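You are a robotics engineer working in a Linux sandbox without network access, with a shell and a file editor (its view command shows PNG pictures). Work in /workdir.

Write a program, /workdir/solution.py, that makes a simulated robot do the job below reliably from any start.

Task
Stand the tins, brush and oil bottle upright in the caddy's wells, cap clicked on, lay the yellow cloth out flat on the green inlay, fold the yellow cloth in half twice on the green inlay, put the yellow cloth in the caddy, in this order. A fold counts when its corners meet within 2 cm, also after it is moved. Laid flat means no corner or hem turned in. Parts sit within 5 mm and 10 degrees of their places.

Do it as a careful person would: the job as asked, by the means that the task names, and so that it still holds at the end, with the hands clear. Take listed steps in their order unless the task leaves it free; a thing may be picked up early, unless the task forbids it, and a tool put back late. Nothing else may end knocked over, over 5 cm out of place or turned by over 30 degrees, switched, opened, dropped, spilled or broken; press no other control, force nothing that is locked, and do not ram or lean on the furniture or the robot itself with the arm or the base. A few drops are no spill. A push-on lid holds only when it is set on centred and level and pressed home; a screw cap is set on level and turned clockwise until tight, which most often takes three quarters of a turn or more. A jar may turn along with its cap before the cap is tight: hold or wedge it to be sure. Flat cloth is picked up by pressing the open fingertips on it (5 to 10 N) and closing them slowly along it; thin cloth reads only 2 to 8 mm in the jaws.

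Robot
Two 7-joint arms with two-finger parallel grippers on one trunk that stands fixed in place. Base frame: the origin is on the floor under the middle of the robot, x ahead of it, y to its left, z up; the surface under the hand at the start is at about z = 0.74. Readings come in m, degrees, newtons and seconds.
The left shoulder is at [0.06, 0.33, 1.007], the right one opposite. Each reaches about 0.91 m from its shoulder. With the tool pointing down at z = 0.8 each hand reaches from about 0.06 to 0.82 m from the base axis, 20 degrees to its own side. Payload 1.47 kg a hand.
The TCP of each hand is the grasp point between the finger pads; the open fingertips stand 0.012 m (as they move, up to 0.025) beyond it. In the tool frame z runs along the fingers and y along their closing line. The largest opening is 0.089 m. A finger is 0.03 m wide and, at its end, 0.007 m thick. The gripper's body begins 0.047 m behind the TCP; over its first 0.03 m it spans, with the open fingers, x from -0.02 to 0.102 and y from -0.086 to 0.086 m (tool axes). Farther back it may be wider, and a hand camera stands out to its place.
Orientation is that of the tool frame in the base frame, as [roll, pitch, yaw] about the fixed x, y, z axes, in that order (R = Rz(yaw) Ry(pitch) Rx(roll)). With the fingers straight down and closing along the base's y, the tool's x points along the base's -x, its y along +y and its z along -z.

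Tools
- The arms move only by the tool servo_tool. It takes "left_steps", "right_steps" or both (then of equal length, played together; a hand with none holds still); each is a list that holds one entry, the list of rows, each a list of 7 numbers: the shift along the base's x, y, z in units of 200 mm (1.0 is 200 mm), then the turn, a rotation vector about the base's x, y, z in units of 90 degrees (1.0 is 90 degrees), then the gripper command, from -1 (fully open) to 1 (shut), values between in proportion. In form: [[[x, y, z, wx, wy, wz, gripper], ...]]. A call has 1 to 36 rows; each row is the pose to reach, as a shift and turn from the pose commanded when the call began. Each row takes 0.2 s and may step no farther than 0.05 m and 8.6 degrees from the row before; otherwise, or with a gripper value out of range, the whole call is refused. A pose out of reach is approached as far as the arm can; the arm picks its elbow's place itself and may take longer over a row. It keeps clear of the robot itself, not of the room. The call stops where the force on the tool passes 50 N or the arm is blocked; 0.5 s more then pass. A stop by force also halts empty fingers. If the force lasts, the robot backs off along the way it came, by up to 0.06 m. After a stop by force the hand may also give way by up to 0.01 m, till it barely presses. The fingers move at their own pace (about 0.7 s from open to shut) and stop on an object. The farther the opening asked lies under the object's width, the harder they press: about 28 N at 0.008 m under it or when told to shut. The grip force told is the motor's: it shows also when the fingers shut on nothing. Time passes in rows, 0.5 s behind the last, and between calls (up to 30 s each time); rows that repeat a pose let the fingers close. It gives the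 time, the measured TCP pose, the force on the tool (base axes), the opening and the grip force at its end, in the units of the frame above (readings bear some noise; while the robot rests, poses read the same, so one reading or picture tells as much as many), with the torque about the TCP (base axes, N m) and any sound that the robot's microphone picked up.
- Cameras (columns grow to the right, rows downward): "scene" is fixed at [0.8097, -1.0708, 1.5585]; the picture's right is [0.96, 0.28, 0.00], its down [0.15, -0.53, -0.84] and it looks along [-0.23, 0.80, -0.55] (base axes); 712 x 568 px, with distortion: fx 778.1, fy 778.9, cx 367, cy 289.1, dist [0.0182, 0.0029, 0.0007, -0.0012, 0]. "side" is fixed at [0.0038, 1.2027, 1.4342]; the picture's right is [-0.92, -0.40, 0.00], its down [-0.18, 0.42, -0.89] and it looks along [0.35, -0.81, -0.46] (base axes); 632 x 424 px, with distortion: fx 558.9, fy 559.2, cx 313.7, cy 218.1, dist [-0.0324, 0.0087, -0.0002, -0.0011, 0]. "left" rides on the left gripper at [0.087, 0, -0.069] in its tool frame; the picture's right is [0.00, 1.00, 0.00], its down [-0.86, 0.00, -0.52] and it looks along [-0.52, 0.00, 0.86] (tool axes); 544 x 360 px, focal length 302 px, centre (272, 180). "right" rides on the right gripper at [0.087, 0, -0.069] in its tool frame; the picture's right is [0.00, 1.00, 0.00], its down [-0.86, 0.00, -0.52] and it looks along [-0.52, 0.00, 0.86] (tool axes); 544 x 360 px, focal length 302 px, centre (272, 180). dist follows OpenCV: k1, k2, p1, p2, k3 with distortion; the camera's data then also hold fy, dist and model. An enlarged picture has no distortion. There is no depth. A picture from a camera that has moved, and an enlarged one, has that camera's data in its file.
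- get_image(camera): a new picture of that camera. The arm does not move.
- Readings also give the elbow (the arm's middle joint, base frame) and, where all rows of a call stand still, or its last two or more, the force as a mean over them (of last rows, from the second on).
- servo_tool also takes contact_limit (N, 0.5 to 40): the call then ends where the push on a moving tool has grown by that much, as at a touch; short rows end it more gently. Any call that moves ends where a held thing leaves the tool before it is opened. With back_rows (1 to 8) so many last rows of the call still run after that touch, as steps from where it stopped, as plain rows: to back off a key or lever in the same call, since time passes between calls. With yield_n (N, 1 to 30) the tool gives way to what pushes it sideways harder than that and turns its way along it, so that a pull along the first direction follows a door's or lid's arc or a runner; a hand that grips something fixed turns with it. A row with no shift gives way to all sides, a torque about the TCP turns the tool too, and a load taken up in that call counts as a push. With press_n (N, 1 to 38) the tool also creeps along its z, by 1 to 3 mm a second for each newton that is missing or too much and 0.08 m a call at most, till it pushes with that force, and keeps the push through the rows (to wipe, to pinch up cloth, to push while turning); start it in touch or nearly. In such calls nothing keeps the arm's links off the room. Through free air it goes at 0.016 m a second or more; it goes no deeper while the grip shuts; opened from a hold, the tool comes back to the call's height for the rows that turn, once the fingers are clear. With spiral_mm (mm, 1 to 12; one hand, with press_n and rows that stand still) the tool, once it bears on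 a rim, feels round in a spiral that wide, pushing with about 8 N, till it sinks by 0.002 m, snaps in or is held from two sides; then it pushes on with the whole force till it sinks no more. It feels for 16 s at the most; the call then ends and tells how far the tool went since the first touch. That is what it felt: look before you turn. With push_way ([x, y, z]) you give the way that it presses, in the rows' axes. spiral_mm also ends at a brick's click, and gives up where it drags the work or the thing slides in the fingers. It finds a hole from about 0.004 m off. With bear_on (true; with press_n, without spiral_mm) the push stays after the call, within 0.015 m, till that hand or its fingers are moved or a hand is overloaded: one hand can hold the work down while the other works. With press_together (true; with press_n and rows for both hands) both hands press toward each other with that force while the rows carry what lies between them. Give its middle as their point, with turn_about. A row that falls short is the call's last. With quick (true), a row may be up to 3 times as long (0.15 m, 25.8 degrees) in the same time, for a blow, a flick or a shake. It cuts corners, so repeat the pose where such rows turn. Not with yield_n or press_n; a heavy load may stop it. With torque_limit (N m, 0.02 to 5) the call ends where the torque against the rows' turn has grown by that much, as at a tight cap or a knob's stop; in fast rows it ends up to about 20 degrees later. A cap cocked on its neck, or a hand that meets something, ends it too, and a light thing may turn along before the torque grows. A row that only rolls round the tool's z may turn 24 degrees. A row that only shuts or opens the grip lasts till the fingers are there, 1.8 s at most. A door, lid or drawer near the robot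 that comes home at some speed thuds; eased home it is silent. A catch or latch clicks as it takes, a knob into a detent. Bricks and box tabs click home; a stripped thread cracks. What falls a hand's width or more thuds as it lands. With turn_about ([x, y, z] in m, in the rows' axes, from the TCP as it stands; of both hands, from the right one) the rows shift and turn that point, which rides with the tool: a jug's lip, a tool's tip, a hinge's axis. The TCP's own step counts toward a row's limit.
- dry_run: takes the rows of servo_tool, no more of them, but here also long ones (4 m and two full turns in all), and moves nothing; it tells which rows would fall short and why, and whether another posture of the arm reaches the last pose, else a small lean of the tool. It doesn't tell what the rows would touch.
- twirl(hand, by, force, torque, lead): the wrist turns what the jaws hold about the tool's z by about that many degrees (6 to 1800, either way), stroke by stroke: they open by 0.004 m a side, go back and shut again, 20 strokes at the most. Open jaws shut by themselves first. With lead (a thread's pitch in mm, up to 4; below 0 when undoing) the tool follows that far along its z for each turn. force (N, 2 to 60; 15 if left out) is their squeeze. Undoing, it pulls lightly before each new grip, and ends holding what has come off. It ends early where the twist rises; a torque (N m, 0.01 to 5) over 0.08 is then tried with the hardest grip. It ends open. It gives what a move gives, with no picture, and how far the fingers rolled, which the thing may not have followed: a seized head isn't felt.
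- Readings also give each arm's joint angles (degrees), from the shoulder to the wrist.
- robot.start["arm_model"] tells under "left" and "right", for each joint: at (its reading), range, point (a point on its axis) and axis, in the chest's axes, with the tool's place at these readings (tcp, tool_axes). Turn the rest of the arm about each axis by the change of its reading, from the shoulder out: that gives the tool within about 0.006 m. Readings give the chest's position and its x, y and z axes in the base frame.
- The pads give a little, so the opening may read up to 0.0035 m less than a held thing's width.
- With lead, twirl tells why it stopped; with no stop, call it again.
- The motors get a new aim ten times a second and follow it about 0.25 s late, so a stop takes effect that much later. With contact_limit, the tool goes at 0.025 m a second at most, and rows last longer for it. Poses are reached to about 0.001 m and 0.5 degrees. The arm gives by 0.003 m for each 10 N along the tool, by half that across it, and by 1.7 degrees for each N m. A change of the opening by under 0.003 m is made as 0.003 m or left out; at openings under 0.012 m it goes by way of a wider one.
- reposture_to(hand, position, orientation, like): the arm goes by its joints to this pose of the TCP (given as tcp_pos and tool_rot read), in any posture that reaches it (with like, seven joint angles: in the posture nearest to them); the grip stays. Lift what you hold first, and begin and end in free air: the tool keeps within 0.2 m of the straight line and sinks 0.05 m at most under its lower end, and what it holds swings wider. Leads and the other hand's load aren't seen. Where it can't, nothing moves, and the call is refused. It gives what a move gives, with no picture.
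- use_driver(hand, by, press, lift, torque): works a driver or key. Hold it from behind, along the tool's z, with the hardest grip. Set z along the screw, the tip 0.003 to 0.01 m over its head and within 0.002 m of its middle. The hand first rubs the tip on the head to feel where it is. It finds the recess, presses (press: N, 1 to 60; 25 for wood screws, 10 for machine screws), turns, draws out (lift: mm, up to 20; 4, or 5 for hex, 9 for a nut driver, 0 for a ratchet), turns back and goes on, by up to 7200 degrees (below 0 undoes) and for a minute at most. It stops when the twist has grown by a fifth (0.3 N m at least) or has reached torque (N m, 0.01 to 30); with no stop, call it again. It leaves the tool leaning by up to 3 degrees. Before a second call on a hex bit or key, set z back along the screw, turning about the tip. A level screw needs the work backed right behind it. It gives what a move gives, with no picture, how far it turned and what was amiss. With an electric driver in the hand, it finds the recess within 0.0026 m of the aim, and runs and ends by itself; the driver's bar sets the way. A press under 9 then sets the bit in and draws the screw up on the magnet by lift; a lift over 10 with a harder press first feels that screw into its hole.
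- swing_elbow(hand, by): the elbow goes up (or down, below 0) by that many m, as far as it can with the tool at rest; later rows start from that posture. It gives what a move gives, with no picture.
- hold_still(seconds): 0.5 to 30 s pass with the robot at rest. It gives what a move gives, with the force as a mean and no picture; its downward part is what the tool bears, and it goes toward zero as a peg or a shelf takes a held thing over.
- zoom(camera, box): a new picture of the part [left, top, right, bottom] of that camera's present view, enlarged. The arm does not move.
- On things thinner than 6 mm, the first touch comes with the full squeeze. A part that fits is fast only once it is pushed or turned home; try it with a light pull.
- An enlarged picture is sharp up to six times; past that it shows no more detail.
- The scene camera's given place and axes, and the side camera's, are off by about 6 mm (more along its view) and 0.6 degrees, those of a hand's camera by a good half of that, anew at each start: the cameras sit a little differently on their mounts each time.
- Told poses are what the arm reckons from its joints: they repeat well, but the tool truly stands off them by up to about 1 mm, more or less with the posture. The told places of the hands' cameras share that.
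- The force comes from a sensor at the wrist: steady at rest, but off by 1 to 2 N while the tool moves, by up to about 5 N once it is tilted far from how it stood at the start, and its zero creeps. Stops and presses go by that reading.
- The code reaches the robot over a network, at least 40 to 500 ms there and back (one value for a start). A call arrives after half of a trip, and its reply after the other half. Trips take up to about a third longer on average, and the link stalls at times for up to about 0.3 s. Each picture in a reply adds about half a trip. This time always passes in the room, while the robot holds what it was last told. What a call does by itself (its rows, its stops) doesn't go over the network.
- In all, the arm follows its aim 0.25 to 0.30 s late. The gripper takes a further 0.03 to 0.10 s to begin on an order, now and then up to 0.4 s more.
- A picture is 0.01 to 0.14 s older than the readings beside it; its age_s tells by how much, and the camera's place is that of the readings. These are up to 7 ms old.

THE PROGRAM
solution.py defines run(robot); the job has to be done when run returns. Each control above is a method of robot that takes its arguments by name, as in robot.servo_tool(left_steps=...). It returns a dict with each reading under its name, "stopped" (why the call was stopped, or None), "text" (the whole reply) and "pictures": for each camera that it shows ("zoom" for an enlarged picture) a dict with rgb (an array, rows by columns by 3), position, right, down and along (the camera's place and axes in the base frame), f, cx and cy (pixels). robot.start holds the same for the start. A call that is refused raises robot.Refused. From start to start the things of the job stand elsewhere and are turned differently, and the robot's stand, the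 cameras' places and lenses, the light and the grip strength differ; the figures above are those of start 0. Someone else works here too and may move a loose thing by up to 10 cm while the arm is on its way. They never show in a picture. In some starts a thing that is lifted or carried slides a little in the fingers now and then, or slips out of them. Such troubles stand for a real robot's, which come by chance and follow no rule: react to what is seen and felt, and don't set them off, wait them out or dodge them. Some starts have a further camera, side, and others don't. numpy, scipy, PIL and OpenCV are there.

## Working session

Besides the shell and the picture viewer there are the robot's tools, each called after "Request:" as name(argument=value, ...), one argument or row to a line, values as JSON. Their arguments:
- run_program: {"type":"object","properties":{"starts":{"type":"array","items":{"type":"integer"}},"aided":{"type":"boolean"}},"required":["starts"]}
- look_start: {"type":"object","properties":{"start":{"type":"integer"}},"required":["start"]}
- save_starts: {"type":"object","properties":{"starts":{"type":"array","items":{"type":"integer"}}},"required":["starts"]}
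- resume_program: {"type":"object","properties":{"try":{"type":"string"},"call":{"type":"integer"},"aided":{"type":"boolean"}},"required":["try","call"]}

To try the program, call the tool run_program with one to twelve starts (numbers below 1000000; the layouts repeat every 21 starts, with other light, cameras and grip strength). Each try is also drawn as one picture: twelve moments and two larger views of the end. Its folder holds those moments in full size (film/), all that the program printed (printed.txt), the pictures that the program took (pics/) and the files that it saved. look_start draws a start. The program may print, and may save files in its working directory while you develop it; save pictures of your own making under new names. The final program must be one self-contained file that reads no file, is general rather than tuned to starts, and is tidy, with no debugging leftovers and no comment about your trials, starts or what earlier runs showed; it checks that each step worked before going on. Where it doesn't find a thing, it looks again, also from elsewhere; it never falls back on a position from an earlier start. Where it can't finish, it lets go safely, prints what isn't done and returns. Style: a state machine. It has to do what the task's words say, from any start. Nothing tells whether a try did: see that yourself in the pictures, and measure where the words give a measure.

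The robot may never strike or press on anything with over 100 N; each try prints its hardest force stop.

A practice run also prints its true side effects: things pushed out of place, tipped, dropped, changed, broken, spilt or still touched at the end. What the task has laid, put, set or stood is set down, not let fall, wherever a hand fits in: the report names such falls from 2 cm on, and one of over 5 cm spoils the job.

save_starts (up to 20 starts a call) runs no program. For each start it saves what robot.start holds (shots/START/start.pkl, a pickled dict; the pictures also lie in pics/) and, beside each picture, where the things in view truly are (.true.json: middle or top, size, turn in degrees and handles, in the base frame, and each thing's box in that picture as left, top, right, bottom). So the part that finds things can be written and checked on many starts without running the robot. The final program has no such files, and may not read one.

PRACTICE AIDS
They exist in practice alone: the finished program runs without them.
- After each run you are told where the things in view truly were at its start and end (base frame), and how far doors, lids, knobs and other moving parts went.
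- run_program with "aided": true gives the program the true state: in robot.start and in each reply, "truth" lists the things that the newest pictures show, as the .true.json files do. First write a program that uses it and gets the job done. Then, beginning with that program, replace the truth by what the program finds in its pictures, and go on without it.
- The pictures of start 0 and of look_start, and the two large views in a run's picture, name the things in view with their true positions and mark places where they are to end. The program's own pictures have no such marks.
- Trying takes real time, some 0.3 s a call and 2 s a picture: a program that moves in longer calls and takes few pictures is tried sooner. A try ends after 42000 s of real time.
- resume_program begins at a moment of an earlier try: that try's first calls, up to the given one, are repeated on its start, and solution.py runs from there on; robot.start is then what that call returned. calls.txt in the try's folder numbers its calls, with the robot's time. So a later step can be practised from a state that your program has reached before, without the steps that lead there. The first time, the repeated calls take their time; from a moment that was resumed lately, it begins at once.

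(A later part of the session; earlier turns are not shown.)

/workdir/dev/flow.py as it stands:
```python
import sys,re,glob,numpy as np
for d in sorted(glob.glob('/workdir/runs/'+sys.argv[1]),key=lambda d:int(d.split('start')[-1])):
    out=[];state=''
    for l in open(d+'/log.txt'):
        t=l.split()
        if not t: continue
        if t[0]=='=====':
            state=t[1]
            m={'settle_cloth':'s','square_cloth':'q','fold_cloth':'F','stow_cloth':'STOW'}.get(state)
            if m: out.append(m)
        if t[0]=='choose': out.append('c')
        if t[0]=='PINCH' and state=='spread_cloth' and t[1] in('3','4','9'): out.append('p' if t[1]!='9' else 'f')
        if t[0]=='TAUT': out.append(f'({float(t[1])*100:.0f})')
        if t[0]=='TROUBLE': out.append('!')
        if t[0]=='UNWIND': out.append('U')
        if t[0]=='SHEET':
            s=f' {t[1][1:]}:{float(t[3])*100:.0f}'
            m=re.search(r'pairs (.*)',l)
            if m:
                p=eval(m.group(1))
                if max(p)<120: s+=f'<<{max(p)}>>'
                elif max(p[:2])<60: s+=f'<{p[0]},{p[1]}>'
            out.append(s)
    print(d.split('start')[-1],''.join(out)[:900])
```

Request:
run_program(
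  starts=[4,8,13,16,18,6,7,20,14,21,22,26],
  aided=true,
)

```text
start 4: the program ran to its end; ended at 977 s after 557 calls; force stops 0; side effects: none; picture: runs/061_start4/film.png
truly, at the start (base frame, m): polish tin middle [0.455, -0.124, 0.762], turned -156.0 degrees; wax tin middle [0.447, -0.205, 0.762], turned 150.0 degrees; oil bottle middle [0.472, -0.319, 0.782], turned -13.0 degrees; dusting brush middle [0.471, 0.047, 0.748], turned -21.0 degrees; black bottle cap middle [0.472, -0.363, 0.749], turned 174.0 degrees; yellow cloth middle [0.668, 0.17, 0.758], its own corners [[0.614, 0.219, 0.741], [0.578, 0.132, 0.756], [0.824, 0.133, 0.747], [0.692, 0.303, 0.741]], 27% lying open; green inlay top [0.688, 0.277, 0.74], turned -90.0 degrees; caddy top [0.648, -0.188, 0.745], turned -90.0 degrees; caddy middle [0.648, -0.22, 0.753], turned -90.0 degrees; blue t-shirt middle [0.595, 0.432, 0.762], its own corners (two of the hem, then the upper outer ends) [[0.544, 0.409, 0.743], [0.599, 0.438, 0.742], [0.627, 0.37, 0.741], [0.551, 0.547, 0.741]], the middle of its top edge [0.64, 0.467, 0.742], 22% lying open
truly, at the end (base frame, m): polish tin middle [0.56, -0.318, 0.767], turned -156.0 degrees; wax tin middle [0.629, -0.318, 0.767], turned 150.0 degrees; oil bottle middle [0.69, -0.318, 0.787], turned -11.0 degrees; dusting brush middle [0.747, -0.317, 0.789], turned -59.0 degrees; black bottle cap middle [0.69, -0.318, 0.822], turned -94.0 degrees; yellow cloth middle [0.643, -0.193, 0.749], its own corners [[0.532, -0.146, 0.746], [0.535, -0.145, 0.75], [0.538, -0.131, 0.749], [0.534, -0.139, 0.747]], 26% lying open; green inlay top [0.688, 0.277, 0.74], turned -90.0 degrees; caddy top [0.649, -0.188, 0.745], turned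 -90.0 degrees; blue t-shirt middle [0.595, 0.432, 0.762], its own corners (two of the hem, then the upper outer ends) [[0.544, 0.409, 0.743], [0.599, 0.438, 0.742], [0.627, 0.37, 0.741], [0.551, 0.547, 0.741]], the middle of its top edge [0.64, 0.467, 0.742], 22% lying open
The job is done.
rounds 8 2663

start 8: the program ran to its end; ended at 345 s after 194 calls; force stops 0; side effects: care brush on the floor; picture: runs/061_start8/film.png
truly, at the start (base frame, m): polish tin middle [0.412, -0.123, 0.762], turned -95.0 degrees; wax tin middle [0.397, -0.222, 0.762], turned -104.0 degrees; oil bottle middle [0.393, -0.307, 0.782], turned 162.0 degrees; dusting brush middle [0.441, 0.049, 0.748], turned -13.0 degrees; black bottle cap middle [0.407, -0.356, 0.749], turned -128.0 degrees; yellow cloth middle [0.67, 0.08, 0.76], its own corners [[0.595, 0.115, 0.741], [0.545, 0.053, 0.756], [0.762, 0.009, 0.743], [0.688, 0.153, 0.753]], 24% lying open; green inlay top [0.638, 0.277, 0.74], turned -90.0 degrees; caddy top [0.598, -0.188, 0.745], turned -90.0 degrees; caddy middle [0.598, -0.22, 0.753], turned -90.0 degrees
truly, at the end (base frame, m): polish tin middle [0.511, -0.319, 0.767], turned -94.0 degrees; wax tin middle [0.578, -0.317, 0.767], turned -107.0 degrees; oil bottle middle [0.393, -0.307, 0.782], turned 162.0 degrees; dusting brush middle [0.773, -0.786, 0.008], turned -151.0 degrees; black bottle cap middle [0.407, -0.356, 0.749], turned -128.0 degrees; yellow cloth middle [0.67, 0.08, 0.76], its own corners [[0.595, 0.115, 0.741], [0.545, 0.053, 0.756], [0.762, 0.009, 0.743], [0.688, 0.153, 0.753]], 24% lying open; green inlay top [0.638, 0.277, 0.74], turned -90.0 degrees; caddy top [0.598, -0.188, 0.745], turned -90.0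 degrees; blue t-shirt middle [0.545, 0.432, 0.762], its own corners (two of the hem, then the upper outer ends) [[0.494, 0.409, 0.743], [0.549, 0.438, 0.742], [0.577, 0.37, 0.741], [0.501, 0.547, 0.741]], the middle of its top edge [0.59, 0.467, 0.742], 22% lying open; caddy middle [0.598, -0.22, 0.753], turned -90.0 degrees
Setback: the jaws missed the brush
Setback: the brush has slipped out
Setback: the brush has slipped out
Setback: the brush was not found
Setback: the brush was not found
Setback: the brush was not found
Setback: the brush was not found
Setback: the brush was not found
Setback: the brush was not found
Setback: the brush was not found
Not done: the brush is not in its place; the oil bottle is not in its place; the bottle cap is not in its place; the cloth is not folded and in the caddy.
rounds 0 366

start 13: the program ran to its end; ended at 800 s after 454 calls; force stops 0; side effects: none; picture: runs/061_start13/film.png
truly, at the start (base frame, m): polish tin middle [0.467, -0.174, 0.762], turned -13.0 degrees; wax tin middle [0.411, -0.292, 0.762], turned 1.0 degrees; oil bottle middle [0.47, -0.281, 0.782], turned 25.0 degrees; dusting brush middle [0.51, 0.043, 0.748], turned 21.0 degrees; black bottle cap middle [0.425, -0.379, 0.749], turned 152.0 degrees; yellow cloth middle [0.634, 0.086, 0.762], its own corners [[0.572, 0.148, 0.741], [0.516, 0.092, 0.748], [0.701, 0.002, 0.741], [0.637, 0.131, 0.774]], 18% lying open; green inlay top [0.688, 0.277, 0.74], turned -90.0 degrees; caddy top [0.648, -0.188, 0.745], turned -90.0 degrees; caddy middle [0.648, -0.22, 0.753], turned -90.0 degrees
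truly, at the end (base frame, m): polish tin middle [0.559, -0.318, 0.767], turned -13.0 degrees; wax tin middle [0.628, -0.319, 0.767], turned 1.0 degrees; oil bottle middle [0.692, -0.318, 0.787], turned 25.0 degrees; dusting brush middle [0.747, -0.318, 0.789], turned 60.0 degrees; black bottle cap middle [0.692, -0.318, 0.822], turned -65.0 degrees; yellow cloth middle [0.646, -0.193, 0.749], its own corners [[0.547, -0.115, 0.751], [0.544, -0.136, 0.75], [0.54, -0.141, 0.754], [0.541, -0.132, 0.746]], 27% lying open; green inlay top [0.688, 0.277, 0.74], turned -90.0 degrees; caddy top [0.648, -0.188, 0.745], turned -90.0 degrees; blue t-shirt middle [0.595, 0.432, 0.762], its own corners (two of the hem, then the upper outer ends) [[0.544, 0.409, 0.743], [0.599, 0.438, 0.742], [0.628, 0.37, 0.741], [0.551, 0.547, 0.741]], the middle of its top edge [0.64, 0.467, 0.742], 22% lying open
The job is done.
rounds 6 2339

start 16: the program ran to its end; ended at 507 s after 262 calls; force stops 0; side effects: none; picture: runs/061_start16/film.png
truly, at the start (base frame, m): polish tin middle [0.455, -0.178, 0.762], turned 98.0 degrees; wax tin middle [0.471, -0.38, 0.762], turned -143.0 degrees; oil bottle middle [0.408, -0.391, 0.782], turned -76.0 degrees; dusting brush middle [0.482, -0.035, 0.748], turned 11.0 degrees; black bottle cap middle [0.459, -0.27, 0.749], turned -179.0 degrees; yellow cloth middle [0.668, -0.013, 0.76], its own corners [[0.607, 0.038, 0.741], [0.554, -0.003, 0.759], [0.79, -0.078, 0.744], [0.691, 0.086, 0.741]], 23% lying open; green inlay top [0.688, 0.227, 0.74], turned -90.0 degrees; caddy top [0.648, -0.238, 0.745], turned -90.0 degrees; caddy middle [0.648, -0.27, 0.753], turned -90.0 degrees
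truly, at the end (base frame, m): polish tin middle [0.56, -0.369, 0.767], turned 98.0 degrees; wax tin middle [0.63, -0.368, 0.767], turned -142.0 degrees; oil bottle middle [0.692, -0.368, 0.787], turned -59.0 degrees; dusting brush middle [0.747, -0.367, 0.789], turned 60.0 degrees; black bottle cap middle [0.691, -0.368, 0.823], turned -118.0 degrees; yellow cloth middle [0.668, -0.013, 0.76], its own corners [[0.607, 0.038, 0.741], [0.554, -0.003, 0.759], [0.79, -0.078, 0.744], [0.691, 0.086, 0.741]], 23% lying open; green inlay top [0.688, 0.227, 0.74], turned -90.0 degrees; caddy top [0.648, -0.238, 0.745], turned -90.0 degrees; blue t-shirt middle [0.595, 0.382, 0.762], its own corners (two of the hem, then the upper outer ends) [[0.544, 0.359, 0.743], [0.599, 0.388, 0.742], [0.627, 0.32, 0.741], [0.551, 0.497, 0.741]], the middle of its top edge [0.64, 0.417, 0.742], 22% lying open; caddy middle [0.648, -0.27, 0.753], turned -90.0 degrees
Setback: the views of the caddy do not agree
Setback: the right hand did not arrive (stopped in row 9 (right hand): the held thing left the tool; the commanded pose is now the measured one)
Setback: the bottle cap does not stand in its place
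Setback: the bottle cap or a thing near it is not where it was seen
Setback: the bottle cap or a thing near it is not where it was seen
Setback: the bottle cap or a thing near it is not where it was seen
Setback: the bottle cap or a thing near it is not where it was seen
Setback: the bottle cap or a thing near it is not where it was seen
Setback: the bottle cap or a thing near it is not where it was seen
Setback: the bottle cap or a thing near it is not where it was seen
Setback: the bottle cap or a thing near it is not where it was seen
Setback: the bottle cap or a thing near it is not where it was seen
Not done: the bottle cap is not in its place; the cloth is not folded and in the caddy.
rounds 0 508

start 18: the program ran to its end; ended at 2482 s after 1209 calls; force stops 0; side effects: none; picture: runs/061_start18/film.png
truly, at the start (base frame, m): polish tin middle [0.44, -0.228, 0.762], turned -87.0 degrees; wax tin middle [0.463, -0.407, 0.762], turned -96.0 degrees; oil bottle middle [0.428, -0.479, 0.782], turned 169.0 degrees; dusting brush middle [0.481, -0.057, 0.748], turned -28.0 degrees; black bottle cap middle [0.484, -0.295, 0.749], turned -21.0 degrees; yellow cloth middle [0.683, -0.006, 0.76], its own corners [[0.64, 0.046, 0.741], [0.573, 0.026, 0.759], [0.718, -0.126, 0.741], [0.782, 0.07, 0.742]], 24% lying open; green inlay top [0.688, 0.177, 0.74], turned -90.0 degrees; caddy top [0.648, -0.288, 0.745], turned -90.0 degrees; caddy middle [0.648, -0.32, 0.753], turned -90.0 degrees
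truly, at the end (base frame, m): polish tin middle [0.56, -0.421, 0.767], turned -86.0 degrees; wax tin middle [0.629, -0.421, 0.767], turned -95.0 degrees; oil bottle middle [0.692, -0.419, 0.787], turned 173.0 degrees; dusting brush middle [0.745, -0.419, 0.789], turned -74.0 degrees; black bottle cap middle [0.692, -0.419, 0.822], turned 75.0 degrees; yellow cloth middle [0.549, -0.003, 0.752], its own corners [[0.497, -0.062, 0.741], [0.501, -0.094, 0.745], [0.716, 0.143, 0.744], [0.538, 0.026, 0.741]], 31% lying open; green inlay top [0.688, 0.177, 0.74], turned -90.0 degrees; caddy top [0.646, -0.291, 0.745], turned -89.0 degrees; blue t-shirt middle [0.595, 0.332, 0.762], its own corners (two of the hem, then the upper outer ends) [[0.544, 0.309, 0.743], [0.599, 0.338, 0.742], [0.627, 0.27, 0.741], [0.551, 0.447, 0.741]], the middle of its top edge [0.64, 0.367, 0.742], 22% lying open; caddy middle [0.646, -0.323, 0.753], turned -89.0 degrees
Setback: the cloth has slipped out
time up
rounds 29 7435

start 6: the program ran to its end; ended at 2325 s after 1200 calls; force stops 0; side effects: none; picture: runs/061_start6/film.png
truly, at the start (base frame, m): polish tin middle [0.454, -0.289, 0.762], turned -121.0 degrees; wax tin middle [0.469, -0.441, 0.762], turned 24.0 degrees; oil bottle middle [0.449, -0.355, 0.782], turned -83.0 degrees; dusting brush middle [0.565, -0.086, 0.748], turned 16.0 degrees; black bottle cap middle [0.387, -0.392, 0.749], turned -175.0 degrees; yellow cloth middle [0.671, -0.044, 0.762], its own corners [[0.627, 0.011, 0.741], [0.565, -0.023, 0.76], [0.737, -0.134, 0.742], [0.729, 0.043, 0.741]], 20% lying open; green inlay top [0.688, 0.177, 0.74], turned -90.0 degrees; caddy top [0.648, -0.288, 0.745], turned -90.0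 degrees; caddy middle [0.648, -0.32, 0.753], turned -90.0 degrees
truly, at the end (base frame, m): polish tin middle [0.438, -0.303, 0.767], turned -160.0 degrees; wax tin middle [0.492, -0.347, 0.767], turned -15.0 degrees; oil bottle middle [0.54, -0.386, 0.787], turned -125.0 degrees; dusting brush middle [0.584, -0.421, 0.789], turned 13.0 degrees; black bottle cap middle [0.54, -0.386, 0.822], turned -169.0 degrees; yellow cloth middle [0.677, 0.052, 0.743], its own corners [[0.833, -0.126, 0.748], [0.824, 0.133, 0.756], [0.506, 0.236, 0.746], [0.454, -0.055, 0.741]], 90% lying open; green inlay top [0.688, 0.177, 0.74], turned -90.0 degrees; caddy top [0.59, -0.258, 0.745], turned -129.0 degrees; blue t-shirt middle [0.594, 0.332, 0.762], its own corners (two of the hem, then the upper outer ends) [[0.544, 0.309, 0.743], [0.599, 0.338, 0.742], [0.627, 0.27, 0.741], [0.551, 0.447, 0.741]], the middle of its top edge [0.64, 0.367, 0.742], 22% lying open; caddy middle [0.569, -0.283, 0.753], turned -129.0 degrees
time up
rounds 29 7317

start 7: the program ran to its end; ended at 913 s after 488 calls; force stops 0; side effects: none; picture: runs/061_start7/film.png
truly, at the start (base frame, m): polish tin middle [0.439, -0.23, 0.762], turned -92.0 degrees; wax tin middle [0.479, -0.295, 0.762], turned -85.0 degrees; oil bottle middle [0.433, -0.451, 0.782], turned 28.0 degrees; dusting brush middle [0.497, -0.063, 0.748], turned -4.0 degrees; black bottle cap middle [0.446, -0.369, 0.749], turned 129.0 degrees; yellow cloth middle [0.687, -0.032, 0.758], its own corners [[0.623, 0.007, 0.741], [0.565, -0.059, 0.748], [0.799, -0.102, 0.741], [0.744, 0.098, 0.741]], 28% lying open; green inlay top [0.688, 0.177, 0.74], turned -90.0 degrees; caddy top [0.648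, -0.288, 0.745], turned -90.0 degrees; blue t-shirt middle [0.595, 0.332, 0.762], its own corners (two of the hem, then the upper outer ends) [[0.544, 0.309, 0.743], [0.599, 0.338, 0.742], [0.627, 0.27, 0.741], [0.551, 0.447, 0.741]], the middle of its top edge [0.64, 0.367, 0.742], 22% lying open; caddy middle [0.648, -0.32, 0.753], turned -90.0 degrees
truly, at the end (base frame, m): polish tin middle [0.559, -0.42, 0.767], turned -92.0 degrees; wax tin middle [0.628, -0.419, 0.767], turned -86.0 degrees; oil bottle middle [0.691, -0.419, 0.787], turned 28.0 degrees; dusting brush middle [0.746, -0.418, 0.789], turned -75.0 degrees; black bottle cap middle [0.691, -0.419, 0.822], turned -119.0 degrees; yellow cloth middle [0.644, -0.293, 0.749], its own corners [[0.544, -0.223, 0.754], [0.545, -0.222, 0.756], [0.542, -0.244, 0.764], [0.541, -0.23, 0.746]], 26% lying open; green inlay top [0.688, 0.177, 0.74], turned -90.0 degrees; caddy top [0.648, -0.288, 0.745], turned -90.0 degrees; blue t-shirt middle [0.595, 0.332, 0.762], its own corners (two of the hem, then the upper outer ends) [[0.544, 0.309, 0.743], [0.599, 0.338, 0.742], [0.627, 0.27, 0.741], [0.551, 0.447, 0.741]], the middle of its top edge [0.64, 0.367, 0.742], 22% lying open; caddy middle [0.648, -0.321, 0.753], turned -90.0 degrees
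The job is done.
rounds 6 2426

start 20: the program ran to its end; ended at 2631 s after 1413 calls; force stops 0; side effects: none; picture: runs/061_start20/film.png
truly, at the start (base frame, m): polish tin middle [0.336, -0.2, 0.762], turned 108.0 degrees; wax tin middle [0.317, -0.286, 0.762], turned -179.0 degrees; oil bottle middle [0.387, -0.314, 0.782], turned -77.0 degrees; dusting brush middle [0.469, -0.08, 0.748], turned -9.0 degrees; black bottle cap middle [0.307, -0.386, 0.749], turned 92.0 degrees; yellow cloth middle [0.635, 0.002, 0.758], its own corners [[0.563, 0.061, 0.741], [0.508, 0.003, 0.755], [0.723, -0.069, 0.744], [0.689, 0.071, 0.752]], 27% lying open; green inlay top [0.588, 0.227, 0.74], turned -90.0 degrees; caddy top [0.548, -0.238, 0.745], turned -90.0 degrees; caddy middle [0.548, -0.27, 0.753], turned -90.0 degrees; blue t-shirt middle [0.495, 0.382, 0.762], its own corners (two of the hem, then the upper outer ends) [[0.444, 0.359, 0.743], [0.499, 0.388, 0.742], [0.527, 0.32, 0.741], [0.451, 0.497, 0.741]], the middle of its top edge [0.54, 0.417, 0.742], 22% lying open
truly, at the end (base frame, m): polish tin middle [0.459, -0.369, 0.767], turned 107.0 degrees; wax tin middle [0.527, -0.367, 0.767], turned -166.0 degrees; oil bottle middle [0.592, -0.368, 0.787], turned -70.0 degrees; dusting brush middle [0.645, -0.368, 0.789], turned 135.0 degrees; yellow cloth middle [0.576, 0.028, 0.742], its own corners [[0.729, 0.202, 0.742], [0.709, -0.071, 0.742], [0.402, -0.148, 0.746], [0.357, 0.137, 0.741]], 89% lying open; green inlay top [0.588, 0.227, 0.74], turned -90.0 degrees; caddy top [0.548, -0.238, 0.745], turned -90.0 degrees; caddy middle [0.548, -0.271, 0.753], turned -90.0 degrees; blue t-shirt middle [0.495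, 0.382, 0.762], its own corners (two of the hem, then the upper outer ends) [[0.444, 0.359, 0.743], [0.499, 0.388, 0.742], [0.527, 0.32, 0.741], [0.451, 0.497, 0.741]], the middle of its top edge [0.54, 0.417, 0.742], 22% lying open
Setback: the wax tin has moved
Setback: the right hand did not arrive (stopped in row 9 (right hand): the held thing left the tool; the commanded pose is now the measured one)
Setback: the brush does not go home
Setback: the right hand did not arrive (stopped in row 10 (right hand): the held thing left the tool; the commanded pose is now the measured one)
Setback: the right hand did not arrive (stopped in row 7 (right hand): the held thing left the tool; the commanded pose is now the measured one)
time up
rounds 28 7246

start 14: the program ran to its end; ended at 2426 s after 1237 calls; force stops 0; side effects: none; picture: runs/061_start14/film.png
truly, at the start (base frame, m): polish tin middle [0.397, -0.172, 0.762], turned -141.0 degrees; wax tin middle [0.399, -0.354, 0.762], turned -179.0 degrees; oil bottle middle [0.41, -0.415, 0.782], turned -35.0 degrees; dusting brush middle [0.403, 0.003, 0.748], turned -14.0 degrees; black bottle cap middle [0.346, -0.107, 0.749], turned -164.0 degrees; yellow cloth middle [0.527, 0.048, 0.76], its own corners [[0.459, 0.07, 0.741], [0.447, -0.049, 0.748], [0.57, -0.025, 0.741], [0.535, 0.195, 0.751]], 22% lying open; green inlay top [0.638, 0.227, 0.74], turned -90.0 degrees; caddy top [0.598, -0.238, 0.745], turned -90.0 degrees; caddy middle [0.598, -0.271, 0.753], turned -90.0 degrees; blue t-shirt middle [0.545, 0.382, 0.762], its own corners (two of the hem, then the upper outer ends) [[0.494, 0.359, 0.743], [0.549, 0.388, 0.742], [0.577, 0.32, 0.741], [0.501, 0.497, 0.741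]], the middle of its top edge [0.59, 0.417, 0.742], 22% lying open
truly, at the end (base frame, m): polish tin middle [0.511, -0.368, 0.767], turned -142.0 degrees; wax tin middle [0.579, -0.369, 0.767], turned -179.0 degrees; oil bottle middle [0.642, -0.37, 0.787], turned -35.0 degrees; dusting brush middle [0.698, -0.37, 0.789], turned -75.0 degrees; black bottle cap middle [0.642, -0.37, 0.822], turned -120.0 degrees; yellow cloth middle [0.593, 0.08, 0.742], its own corners [[0.806, 0.208, 0.752], [0.782, -0.072, 0.755], [0.373, -0.05, 0.741], [0.414, 0.228, 0.751]], 96% lying open; green inlay top [0.638, 0.227, 0.74], turned -90.0 degrees; caddy top [0.6, -0.239, 0.745], turned -90.0 degrees; caddy middle [0.6, -0.272, 0.753], turned -90.0 degrees; blue t-shirt middle [0.547, 0.382, 0.762], its own corners (two of the hem, then the upper outer ends) [[0.497, 0.356, 0.743], [0.549, 0.387, 0.742], [0.582, 0.32, 0.741], [0.5, 0.496, 0.741]], the middle of its top edge [0.591, 0.418, 0.742], 22% lying open
Setback: the left hand did not arrive (out of reach)
Setback: the cloth has slipped out
time up
rounds 29 7214

start 21: the program ran to its end; ended at 2296 s after 1163 calls; force stops 0; side effects: none; picture: runs/061_start21/film.png
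truly, at the start (base frame, m): polish tin middle [0.441, -0.191, 0.762], turned -89.0 degrees; wax tin middle [0.433, -0.266, 0.762], turned 114.0 degrees; oil bottle middle [0.434, -0.341, 0.782], turned -84.0 degrees; dusting brush middle [0.481, -0.003, 0.748], turned 17.0 degrees; black bottle cap middle [0.492, -0.379, 0.749], turned 100.0 degrees; yellow cloth middle [0.631, 0.088, 0.763], its own corners [[0.568, 0.133, 0.741], [0.521, 0.071, 0.753], [0.729, 0.063, 0.744], [0.645, 0.188, 0.741]], 21% lying open; green inlay top [0.688, 0.227, 0.74], turned -90.0 degrees; caddy top [0.648, -0.238, 0.745], turned -90.0 degrees; caddy middle [0.648, -0.27, 0.753], turned -90.0 degrees; blue t-shirt middle [0.595, 0.382, 0.762], its own corners (two of the hem, then the upper outer ends) [[0.544, 0.359, 0.743], [0.599, 0.388, 0.742], [0.627, 0.32, 0.741], [0.551, 0.497, 0.741]], the middle of its top edge [0.64, 0.417, 0.742], 22% lying open
truly, at the end (base frame, m): polish tin middle [0.559, -0.366, 0.767], turned -89.0 degrees; wax tin middle [0.629, -0.366, 0.767], turned 114.0 degrees; oil bottle middle [0.691, -0.367, 0.787], turned -84.0 degrees; dusting brush middle [0.746, -0.368, 0.789], turned 61.0 degrees; black bottle cap middle [0.691, -0.367, 0.822], turned 95.0 degrees; yellow cloth middle [0.662, 0.011, 0.742], its own corners [[0.494, -0.166, 0.746], [0.439, 0.116, 0.742], [0.838, 0.187, 0.751], [0.859, -0.071, 0.747]], 95% lying open; green inlay top [0.688, 0.227, 0.74], turned -90.0 degrees; caddy top [0.648, -0.238, 0.745], turned -90.0 degrees; caddy middle [0.648, -0.27, 0.753], turned -90.0 degrees; blue t-shirt middle [0.595, 0.382, 0.762], its own corners (two of the hem, then the upper outer ends) [[0.544, 0.359, 0.743], [0.599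, 0.388, 0.742], [0.628, 0.32, 0.741], [0.551, 0.497, 0.741]], the middle of its top edge [0.64, 0.417, 0.742], 22% lying open
time up
rounds 27 7292

start 22: the program ran to its end; ended at 836 s after 486 calls; force stops 0; side effects: none; picture: runs/061_start22/film.png
truly, at the start (base frame, m): polish tin middle [0.452, -0.123, 0.762], turned -169.0 degrees; wax tin middle [0.474, -0.237, 0.762], turned -139.0 degrees; oil bottle middle [0.457, -0.323, 0.782], turned -27.0 degrees; dusting brush middle [0.471, 0.048, 0.748], turned 33.0 degrees; black bottle cap middle [0.405, -0.233, 0.749], turned 4.0 degrees; yellow cloth middle [0.657, 0.104, 0.759], its own corners [[0.609, 0.146, 0.741], [0.543, 0.116, 0.759], [0.728, 0.013, 0.743], [0.719, 0.21, 0.745]], 24% lying open; green inlay top [0.688, 0.327, 0.74], turned -90.0 degrees; caddy top [0.648, -0.138, 0.745], turned -90.0 degrees; caddy middle [0.648, -0.17, 0.753], turned -90.0 degrees; blue t-shirt middle [0.594, 0.482, 0.762], its own corners (two of the hem, then the upper outer ends) [[0.544, 0.459, 0.743], [0.599, 0.488, 0.742], [0.627, 0.42, 0.741], [0.551, 0.597, 0.741]], the middle of its top edge [0.64, 0.517, 0.742], 22% lying open
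truly, at the end (base frame, m): polish tin middle [0.558, -0.267, 0.767], turned -168.0 degrees; wax tin middle [0.629, -0.267, 0.767], turned -138.0 degrees; oil bottle middle [0.691, -0.268, 0.787], turned -27.0 degrees; dusting brush middle [0.746, -0.269, 0.789], turned 75.0 degrees; black bottle cap middle [0.691, -0.268, 0.822], turned -92.0 degrees; yellow cloth middle [0.634, -0.148, 0.751], its own corners [[0.531, -0.093, 0.746], [0.529, -0.1, 0.762], [0.529, -0.086, 0.766], [0.536, -0.09, 0.746]], 26% lying open; green inlay top [0.688, 0.327, 0.74], turned -90.0 degrees; caddy top [0.648, -0.138, 0.745], turned -90.0 degrees; blue t-shirt middle [0.594, 0.482, 0.762], its own corners (two of the hem, then the upper outer ends) [[0.544, 0.459, 0.743], [0.599, 0.488, 0.742], [0.627, 0.42, 0.741], [0.551, 0.597, 0.741]], the middle of its top edge [0.64, 0.517, 0.742], 22% lying open
The job is done.
rounds 6 2453

start 26: the program ran to its end; ended at 2272 s after 1245 calls; force stops 0; side effects: none; picture: runs/061_start26/film.png
truly, at the start (base frame, m): polish tin middle [0.492, -0.244, 0.762], turned -87.0 degrees; wax tin middle [0.458, -0.33, 0.762], turned -12.0 degrees; oil bottle middle [0.524, -0.349, 0.782], turned 143.0 degrees; dusting brush middle [0.5, -0.144, 0.748], turned 35.0 degrees; black bottle cap middle [0.503, -0.458, 0.749], turned 160.0 degrees; yellow cloth middle [0.699, 0.021, 0.756], its own corners [[0.645, 0.07, 0.741], [0.58, 0.041, 0.757], [0.754, -0.1, 0.743], [0.743, 0.064, 0.742]], 23% lying open; green inlay top [0.738, 0.177, 0.74], turned -90.0 degrees; caddy top [0.698, -0.288, 0.745], turned -90.0 degrees; caddy middle [0.698, -0.321, 0.753], turned -90.0 degrees; blue t-shirt middle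 [0.645, 0.332, 0.762], its own corners (two of the hem, then the upper outer ends) [[0.594, 0.309, 0.743], [0.649, 0.338, 0.742], [0.677, 0.27, 0.741], [0.601, 0.447, 0.741]], the middle of its top edge [0.69, 0.367, 0.742], 22% lying open
truly, at the end (base frame, m): polish tin middle [0.612, -0.419, 0.767], turned -89.0 degrees; wax tin middle [0.682, -0.421, 0.767], turned -14.0 degrees; oil bottle middle [0.744, -0.424, 0.787], turned 141.0 degrees; dusting brush middle [0.799, -0.424, 0.789], turned 43.0 degrees; black bottle cap middle [0.744, -0.424, 0.822], turned -175.0 degrees; yellow cloth middle [0.741, 0.056, 0.743], its own corners [[0.561, 0.23, 0.741], [0.549, -0.042, 0.754], [0.877, -0.105, 0.785], [0.889, 0.159, 0.747]], 87% lying open; green inlay top [0.738, 0.177, 0.74], turned -90.0 degrees; caddy top [0.704, -0.293, 0.745], turned -92.0 degrees; blue t-shirt middle [0.641, 0.331, 0.761], its own corners (two of the hem, then the upper outer ends) [[0.588, 0.311, 0.742], [0.648, 0.337, 0.742], [0.675, 0.268, 0.741], [0.602, 0.448, 0.741]], the middle of its top edge [0.69, 0.365, 0.742], 22% lying open; caddy middle [0.704, -0.325, 0.753], turned -92.0 degrees
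Setback: the left hand did not arrive (out of reach)
Setback: the cloth has slipped out
Setback: the right hand did not arrive (stopped in row 3 (right hand): the arm was blocked (forearm on something outside); the commanded pose is now the measured one)
time up
rounds 26 7333
```

```bash
cd /workdir; python3 dev/flow.py '061*'
```

```text
4 U 0:25pp 1:19c(43) 2:44c(23) 3:55c(39) 4:88c(27) 5:97s 6:96c(28) 7:96c(27)U 8:97s 9:98q 10:98c(27) 11:97s 12:97q 13:98F 14:50<7,6>F 15:26<<24>>STOW 16:26<<16>>
6 U 0:19c(39) 1:59c(24) 2:75c(22) 3:89c(24) 4:89c(23) 5:90p 6:45c(25) 7:100s 8:100q 9:101F 10:52<11,11>F 11:27<<48>>p 12:41c(29)U 13:87c(38) 14:96c(27)U 15:93c(25) 16:96s 17:97c(26) 18:97s 19:97c(38) 20:78c(24) 21:96s 22:98c(37) 23:78c(23) 24:87c(24) 25:98s 26:99p 27:44c(31) 28:53c(22) 29:72c(21) 30:80c(35) 31:77c(36) 32:79p 33:44c(30) 34:60c(24)U 35:98s 36:99c(27) 37:97s 38:98c(25)
7 UU 0:27c(41) 1:51c(24) 2:81c(40) 3:88c(27)U 4:88c(24) 5:99s 6:100c(26) 7:100s 8:100q 9:101q 10:101F 11:51<5,13>F 12:27<<22>>STOWU 13:26<<24>>
8 !!U!!!!!!!!
13 U 0:18c(21) 1:33c(29) 2:55c(33) 3:70c(38) 4:73c(25) 5:98s 6:98c(27)U 7:100s 8:100F 9:52<23,5>F 10:26<<18>>STOW 11:26<<27>>
14 U 0:21c(41) 1:50c(23) 2:72!U 3:72c(40)U 4:90c(26) 5:100s 6:100c(27) 7:100s 8:100c(25) 9:100s 10:100c(26)U 11:99s 12:99c(25) 13:99s 14:100c(27) 15:98s 16:99p 17:34c(36) 18:62c(29)U 19:52c(48) 20:48c(46)! 21:24c(31) 22:63c(48) 23:38c(24) 24:49c(48) 25:28c(26) 26:96c(27)U 27:99s 28:100q 29:100p 30:44c(19) 31:79c(26) 32:99s 33:99c(26) 34:100s 35:100q 36:101q 37:101q 38:101F 39:51<10,8>FU 40:27<<32>>p 41:56c(31) 42:81c(25) 43:91c(26)
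16 !U!!!!!!!!!!!
18 UU 0:23c(36)! 1:31c(44) 2:62c(26) 3:90c(25) 4:91c(24) 5:89pp 6:36c(22) 7:54s 8:55c(26) 9:99s 10:100c(26) 11:90c(25) 12:100s 13:100c(26) 14:95c(26) 15:100s 16:100c(26) 17:94c(24) 18:99s 19:100c(27) 20:93c(24) 21:90Upp 22:38c(23) 23:80c(24) 24:86c(24) 25:89c(24) 26:84c(24) 27:89c(27) 28:90c(24) 29:89p 30:40c(16) 31:91c(26)U 32:88c(27)U 33:100s 34:100F 35:51<7,11>F 36:26<<17>>STOW 37:25<<20>> 38:27<<20>>p
20 !!!!U 0:26c(34)U 1:78c(25)U 2:96s 3:96c(27) 4:94c(27) 5:103s 6:103q 7:104F 8:53<12,6>F 9:29<<26>>pp 10:36c(26) 11:98s 12:100c(27) 13:103s 14:103c(27) 15:103s 16:103c(26) 17:101s 18:102c(26) 19:103s 20:103c(27) 21:102s 22:103c(26) 23:103s 24:103q 25:104F 26:53<15,13>FUU 27:28<<31>>ppp 28:43c(23) 29:51c(26) 30:64c(26) 31:68c(26) 32:77c(23)U 33:93c(24) 34:93c(24) 35:91p 36:29c(28) 37:84c(27) 38:101s 39:101c(27)U 40:97s 41:96c(28) 42:103s 43:103c(27) 44:93c(26) 45:101s 46:101c(26)
21 UU 0:19c 1:22ppp 2:33c(43) 3:57ppp 4:36c(31) 5:86c(27) 6:102s 7:102c(27) 8:95c(28) 9:102s 10:102q 11:103q 12:103F 13:53<5,9>F 14:30c(18) 15:33c(18) 16:33c(18) 17:41c(37) 18:39c(43) 19:52c(28) 20:60c(48) 21:34c(41) 22:64c(24) 23:82c(20)U 24:82p 25:30c(38) 26:45c(25) 27:74c(26) 28:97s 29:97c(38) 30:76c 31:80c(22) 32:86c(27) 33:102s 34:102c(24)
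22 U 0:22c(18) 1:43c(20)U 2:63c(20) 3:59c(46) 4:39c(22) 5:50c(27) 6:99s 7:99qU 8:100q 9:100q 10:100F 11:51<7,10>FUU 12:27<<20>>STOW 13:26<<22>>
26  0:23ppp 1:27c(37) 2:61c! 3:35c(35) 4:37c(29) 5:71c(27) 6:75c(34) 7:73c(30) 8:75pp! 9:43s 10:46c(30) 11:86c(28)U 12:103s 13:103F 14:53<4,4>F 15:30<<91>>c(19)U 16:35c(48) 17:46c(26) 18:90c(28) 19:103s 20:103q 21:103q 22:103q 23:103F 24:53<3,16>F 25:27<<33>>p 26:46c(28) 27:64c(28) 28:72c(22) 29:90c(26)U 30:88c(27) 31:103s 32:103c(26) 33:103s 34:103q 35:103q 36:103q! 37:103F 38:53<10,8>F 39:30<<103>>p 40:44c(25) 41:80c(37)U 42:85c(26)
```

```bash
cd /workdir; python3 dev/lh.py '061*' 2s | cut -c1-200
```

```text
s4 #506 2 k14 L[204,205]W[296,294] [25,57,6][25,352,0] pairs [3,2,-6] [4,4,0]
    pinched [36,36] n [112,-112,-116,113] u [-21,-20,-17,-17]
    laid [[10,-6,-1],[-2,-2,0],[-10,8,1],[2,0,0]] MAX 24
   -> k15 L[156,148]W[208,207] [25,150,1] [[8,-6,-1],[0,-2,1],[-11,8,1],[2,0,0]] MAX 24
s4 #530 s k15 L[156,148]W[208,207] [25,150,1] [[8,-6,-1],[0,-2,1],[-11,8,1],[2,0,0]] MAX 24
    laid [[7,-6,-2],[2,-1,2],[-11,9,0],[1,-1,0]] MAX 24
    laid [[-3,-4,-2],[0,-6,2],[3,10,1],[-1,2,-1]] MAX 16
   -> k16 L[200,213]W[153,148] [130,-59,7] [[-3,-6,-2],[0,-5,2],[3,9,1],[-1,1,-1]] MAX 16
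s6 #440 2 k10 L[209,209]W[300,300] [30,49,13][27,339,4] pairs [2,3,-10] [3,10,-3]
    pinched [52,44] n [113,-106,-116,111] u [-25,-22,-20,-22]
    laid [[13,-6,-2],[10,-6,6],[-29,15,-1],[6,-4,-2]] MAX 47
   -> k11 L[178,147]W[209,211] [28,145,2] [[14,-6,-2],[10,-5,5],[-30,16,-1],[6,-4,-2]] MAX 48
s7 #438 2 k11 L[208,207]W[299,299] [32,49,0][28,344,1] pairs [-2,4,2] [2,-2,13]
    pinched [4,36] n [120,-123,-108,114] u [-22,-18,-22,-26]
    laid [[-7,2,-4],[-9,5,0],[7,-2,11],[9,-5,-8]] MAX 22
   -> k12 L[162,149]W[211,210] [26,142,9] [[-7,2,-3],[-9,5,1],[8,-1,11],[8,-5,-8]] MAX 22
s7 #462 s k12 L[162,149]W[211,210] [26,142,9] [[-7,2,-3],[-9,5,1],[8,-1,11],[8,-5,-8]] MAX 22
    laid [[-8,2,-4],[-10,4,2],[8,-2,10],[8,-4,-8]] MAX 22
    laid [[1,7,0],[2,8,2],[-1,-15,8],[-2,0,-10]] MAX 24
   -> k13 L[203,213]W[155,147] [134,-51,14] [[1,7,-1],[2,8,1],[-1,-14,9],[-2,0,-9]] MAX 24
s13 #403 2 k9 L[210,208]W[300,300] [30,51,3][28,347,0] pairs [0,18,15] [-1,3,4]
    pinched [36,44] n [121,-113,-112,101] u [-18,-18,-23,-17]
    laid [[-6,5,0],[0,2,-2],[-2,-3,4],[10,-3,-3]] MAX 18
   -> k10 L[150,151]W[212,212] [26,144,3] [[-6,5,0],[0,2,-1],[-2,-3,5],[10,-3,-3]] MAX 18
s13 #428 s k10 L[150,151]W[212,212] [26,144,3] [[-6,5,0],[0,2,-1],[-2,-3,5],[10,-3,-3]] MAX 18
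    laid [[-9,4,0],[0,2,-2],[2,-2,4],[7,-4,-3]] MAX 18
    laid [[4,16,1],[1,-5,0],[-3,-10,4],[-2,-1,-4]] MAX 27
   -> k11 L[207,209]W[160,150] [134,-50,9] [[4,16,1],[1,-5,0],[-3,-10,4],[-2,-1,-4]] MAX 27
s14 #1104 2 k39 L[209,208]W[301,298] [28,51,8][28,342,3] pairs [7,4,-6] [3,7,1]
    pinched [4,4] n [108,-112,-126,106] u [-30,-25,-19,-22]
    laid [[9,-6,-4],[-1,-2,-1],[-19,7,4],[10,1,0]] MAX 32
   -> k40 L[164,152]W[212,211] [33,139,6] [[9,-6,-4],[-1,-3,-1],[-19,7,4],[10,1,0]] MAX 32
s18 #1135 2 k35 L[209,205]W[301,301] [29,48,0][37,337,10] pairs [-1,7,1] [-7,8,4]
    pinched [4,4] n [115,-103,-109,108] u [-25,-16,-24,-27]
    laid [[-5,2,-7],[-1,6,5],[-3,-5,7],[8,-4,-6]] MAX 17
   -> k36 L[152,146]W[208,211] [36,142,8] [[-4,2,-7],[0,7,5],[-2,-5,8],[8,-4,-6]] MAX 17
s18 #1160 s k36 L[152,146]W[208,211] [36,142,8] [[-4,2,-7],[0,7,5],[-2,-5,8],[8,-4,-6]] MAX 17
    laid [[-5,3,-7],[0,7,5],[-2,-4,8],[7,-5,-7]] MAX 18
    laid [[-2,9,-2],[10,-1,4],[-2,-8,5],[-7,0,-6]] MAX 20
   -> k37 L[203,208]W[151,141] [158,-40,19] [[-2,8,-3],[10,-2,4],[-2,-8,4],[-7,0,-6]] MAX 20
s20 #413 2 k8 L[210,211]W[304,304] [29,43,0][29,336,3] pairs [-1,6,10] [-2,6,0]
    pinched [7,44] n [126,-92,-98,111] u [-23,-25,-28,-25]
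    laid [[-16,-3,0],[9,5,2],[4,4,2],[4,-5,-4]] MAX 26
   -> k9 L[165,162]W[215,212] [41,126,4] [[-16,-3,0],[9,5,2],[4,4,2],[4,-5,-4]] MAX 26
s20 #820 2 k26 L[210,213]W[304,303] [32,44,0][36,331,9] pairs [3,-1,15] [-12,6,1]
    pinched [89,48] n [109,-105,-112,110] u [-28,-6,-18,-25]
    laid [[-1,-9,-1],[2,15,4],[-6,7,6],[6,-12,-10]] MAX 31
   -> k27 L[152,158]W[229,212] [38,138,10] [[-2,-9,-1],[2,15,4],[-6,7,8],[6,-12,-10]] MAX 31
s21 #540 2 k13 L[212,209]W[305,303] [29,43,0][33,338,0] pairs [-3,4,1] [-5,3,7]
    pinched [37,0.0103] n [129,-101,-104,124] u [-12,-19,-25,-15]
    laid pairs [62,-118,3] [50,-125,-1]
   -> k14 L[214,178]W[219,217] [-46,271,-3][-16,264,1] pairs [62,-118,3] [47,-125,0]
s22 #432 2 k11 L[208,207]W[299,301] [27,52,11][27,339,0] pairs [5,5,-2] [2,10,0]
    pinched [37,48] n [112,-94,-110,110] u [-22,-28,-26,-16]
    laid [[1,3,-2],[9,-5,4],[-7,-5,0],[-4,8,-2]] MAX 20
   -> k12 L[156,151]W[217,207] [33,136,2] [[2,2,-2],[9,-6,4],[-6,-6,-1],[-4,8,-2]] MAX 20
s22 #459 s k12 L[156,151]W[217,207] [33,136,2] [[2,2,-2],[9,-6,4],[-6,-6,-1],[-4,8,-2]] MAX 20
    laid [[2,3,-1],[8,-5,3],[-7,-5,-1],[-4,8,-1]] MAX 18
    laid [[0,-1,-9],[-2,-8,7],[-2,6,10],[4,2,-9]] MAX 21
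   -> k13 L[202,214]W[155,146] [122,-63,14] [[0,-1,-9],[-2,-8,7],[-2,6,11],[5,2,-9]] MAX 22
s26 #573 2 k14 L[212,210]W[302,306] [28,47,2][29,344,0] pairs [-4,0,2] [-3,-2,1]
    pinched [4,94] n [120,-109,-100,117] u [-22,-9,-18,-28]
    laid [[-34,38,-3],[-9,28,4],[27,-30,0],[15,-35,-2]] MAX 91
   -> k15 L[211,160]W[216,217] [6,178,2] [[-34,38,-3],[-8,28,5],[28,-30,0],[15,-36,-2]] MAX 91
s26 #783 2 k24 L[212,212]W[306,300] [24,333,0][40,35,0] pairs [0,-2,2] [-11,1,11]
    pinched [47,47] n [-99,120,115,-98] u [-24,-10,-22,-24]
    laid [[8,-10,-3],[-14,14,3],[-6,0,-3],[12,-4,2]] MAX 33
   -> k25 L[162,149]W[217,214] [29,148,3] [[8,-10,-3],[-14,14,4],[-7,0,-3],[12,-4,2]] MAX 33
s26 #1103 2 k38 L[211,214]W[306,304] [25,46,7][24,340,4] pairs [8,5,-3] [5,5,-4]
    pinched [43,97] n [119,-105,-110,116] u [-29,-15,-9,-20]
    laid [[19,-48,-2],[27,-34,0],[-20,46,6],[-26,36,-2]] MAX 103
   -> k39 L[168,170]W[208,219] [4,187,2] [[19,-49,-2],[27,-32,0],[-20,46,6],[-25,35,-2]] MAX 103
```

```bash
cd /workdir; ls runs/061_start7/pics | tail -12; ls runs/061_start7/pics | wc -l; nproc; cat src/20_camera.py | sed -n 1,140p
```

```text
509_left.json
509_left.png
510_zoom.json
510_zoom.png
514_right.json
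514_right.png
528_scene.json
528_scene.png
531_scene.json
531_scene.png
535_right.json
535_right.png
244
2


# ----------------------------------------------------------------------------
# Pictures
# ----------------------------------------------------------------------------

class View:
    """A picture together with the place of its camera."""

    def __init__(self, picture, tool=None, correction=None, grey=None):
        self.rgb = np.ascontiguousarray(picture["rgb"])
        self.grey = usual_grey(self.rgb) if grey is None else grey
        self.position = np.array(picture["position"], float)
        self.axes = np.array([picture["right"], picture["down"], picture["along"]], float).T
        self.focal = np.array([picture["f"], picture.get("fy", picture["f"])], float)
        self.centre = np.array([picture["cx"], picture["cy"]], float) - 0.5
        self.distortion = np.array(picture.get("dist", np.zeros(5)), float)
        self.tool = tool
        self.told = self.position, self.axes
        if correction is not None:
            self.correct(correction)

    def correct(self, correction):
        """Applies a shift and a turn, both in the camera's own axes, to its told place."""
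        position, frame = self.told
        self.position = position + frame @ correction[:3]
        self.axes = frame @ Rotation.from_rotvec(correction[3:6]).as_matrix()

    def project(self, points):
        local = (np.asarray(points, float) - self.position) @ self.axes
        xy = local[..., :2] / np.maximum(local[..., 2:], 1e-4)
        if self.distortion.any():
            k1, k2, p1, p2, k3 = self.distortion
            x, y = np.clip(xy[..., 0], -1.2, 1.2), np.clip(xy[..., 1], -1.2, 1.2)
            r2 = x * x + y * y
            radial = 1 + r2 * (k1 + r2 * (k2 + r2 * k3))
            xy = np.stack([x * radial + 2 * p1 * x * y + p2 * (r2 + 2 * x * x),
                           y * radial + p1 * (r2 + 2 * y * y) + 2 * p2 * x * y], -1)
        return xy * self.focal + self.centre

    def rays(self, pixels):
        xy = (np.asarray(pixels, float) - self.centre) / self.focal
        if self.distortion.any():
            xy = cv2.undistortPoints(xy.reshape(-1, 1, 2), np.eye(3), self.distortion).reshape(xy.shape)
        return np.concatenate([xy, np.ones_like(xy[..., :1])], -1) @ self.axes.T

    def on_level(self, pixels, z):
        """Where the pixels' rays meet the height z."""
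        rays = self.rays(pixels)
        return self.position + rays * ((z - self.position[2]) / np.minimum(rays[..., 2:], -1e-3))

    def shows(self, points, margin=0):
        u = self.project(points)
        height, width = self.rgb.shape[:2]
        return ((u[..., 0] > margin) & (u[..., 0] < width - 1 - margin)
                & (u[..., 1] > margin) & (u[..., 1] < height - 1 - margin))

    def sees(self, points):
        """Which points are in the picture and not behind the camera's own fingers."""
        return self.shows(points, 3) & (self.sample(self.clear, points) > 0.99)

    def sample(self, image, points):
        """The values of an image of this view's size where the points appear."""
        u = np.clip(self.project(points), -9, 9999).astype(np.float32)
        if u.ndim == 2:
            u = np.vstack([u, [(0, 0)]]).astype(np.float32)[None]
            return cv2.remap(image, u, None, cv2.INTER_LINEAR)[0, :-1]
        return cv2.remap(image, u, None, cv2.INTER_LINEAR)

    def tones(self):
        return cv2.GaussianBlur(self.rgb.astype(np.float32), (0, 0), 0.9) / np.float32(self.rgb.mean() + 10)

    def colours(self):
        """How far each pixel is of each named colour (0 to 1), with the table's colour taken as grey."""
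        r, g, b, light = shares(self.rgb * (100 / self.grey))
        light = light / 100
        plain = ramp(np.abs(r - g), 0.07, 0.04) * ramp(np.abs(r - b - 0.02), 0.1, 0.06)
        maps = {"red": ramp(r - g, 0.15, 0.25),
                "yellow": ramp(r - b, 0.1, 0.2) * ramp(r - g, 0.22, 0.16) * ramp(r - g, -0.02, 0.03),
                "cream": plain * ramp(light + 8 * (r - b), 1.45, 1.95),
                "black": plain * ramp(light, 0.75, 0.5),
                "steel": plain * ramp(light, 0.5, 0.8),
                "tan": ramp(r - b, 0.05, 0.1) * ramp(r - b, 0.28, 0.22) * ramp(r - g, 0.0, 0.03),
                "blue": ramp(b - r, 0.12, 0.2) * ramp(b - g, 0.05, 0.11),
                "teal": ramp(b - r, 0.06, 0.11) * ramp(g - r, 0.04, 0.08) * ramp(b - g, 0.08, 0.05),
                "green": ramp(g - r, 0.03, 0.08) * ramp(g - b, 0.015, 0.045)}
        return {name: (image * self.clear).astype(np.float32) for name, image in maps.items()}

    def clear(self):
        """1 in the picture, but 0 where a hand camera's own fingers may hide the room."""
        mask = np.zeros(self.rgb.shape[:2], np.uint8)
        if self.tool is not None:
            half, tip = self.tool[6] / 2, tip_length(self.tool[6])
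            for s in (-1, 1):
                for ys, zs in (((half - 0.003, half + 0.014), (tip + 0.002, -0.03)),
                               ((half - 0.003, half + 0.035), (tip - 0.036, -0.055))):
                    box = np.array([(x, s * y, z) for x in (-0.018, 0.018) for y in ys for z in zs])
                    u = self.project(self.tool[:3] + box @ axes(self.tool).T)
                    cv2.fillConvexPoly(mask, cv2.convexHull(np.round(u).astype(np.int32)), 1)
        return 1 - cv2.dilate(mask, disc(1)).astype(np.float32)


class Plan:
    """A level grid on the table onto which pictures are laid; its rows run along x, its columns along y."""

    def __init__(self, low, high, cell):
        self.low, self.cell = np.array(low, float), cell
        self.shape = tuple(np.round((np.array(high) - self.low) / cell).astype(int))

    def points(self, z):
        i, j = np.indices(self.shape)
        return np.stack([self.low[0] + i * self.cell, self.low[1] + j * self.cell, np.full(self.shape, z)], -1)

    def place(self, index):
        return self.low + np.asarray(index, float) * self.cell

    def index(self, xy):
        return (np.asarray(xy, float)[..., :2] - self.low) / self.cell

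    def value(self, image, xy):
        index = np.moveaxis(np.atleast_2d(self.index(xy)), -1, 0)
        return ndimage.map_coordinates(np.asarray(image, np.float32), index, order=1)

    def lay(self, view, z):
        """The picture laid onto the height z, and where it is valid."""
        points = self.points(z)
        return view.sample(view.rgb, points), view.sees(points)


class Eyes:
    """Takes pictures, with each camera's mounting error taken out as far as it is known."""

    def __init__(self, arms):
        self.arms = arms
        self.correction = {}
        self.grey = {}
```

```bash
cd /workdir; python3 - <<'E'
import cv2,numpy as np,glob
out=[]
for s in (7,4,13,22):
    f=sorted(glob.glob(f'runs/061_start{s}/pics/*_zoom.png'))[-1]
    im=cv2.imread(f); print(f,im.shape); out.append(cv2.resize(im,(700,int(700*im.shape[0]/im.shape[1]))))
h=min(o.shape[0] for o in out)
cv2.imwrite('/tmp/a.png',np.vstack([np.hstack([o[:h] for o in out[:2]]),np.hstack([o[:h] for o in out[2:]])]))
E
```

```text
runs/061_start7/pics/510_zoom.png (360, 544, 3)
runs/061_start4/pics/578_zoom.png (360, 544, 3)
runs/061_start13/pics/329_zoom.png (360, 544, 3)
runs/061_start22/pics/366_zoom.png (360, 544, 3)
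```

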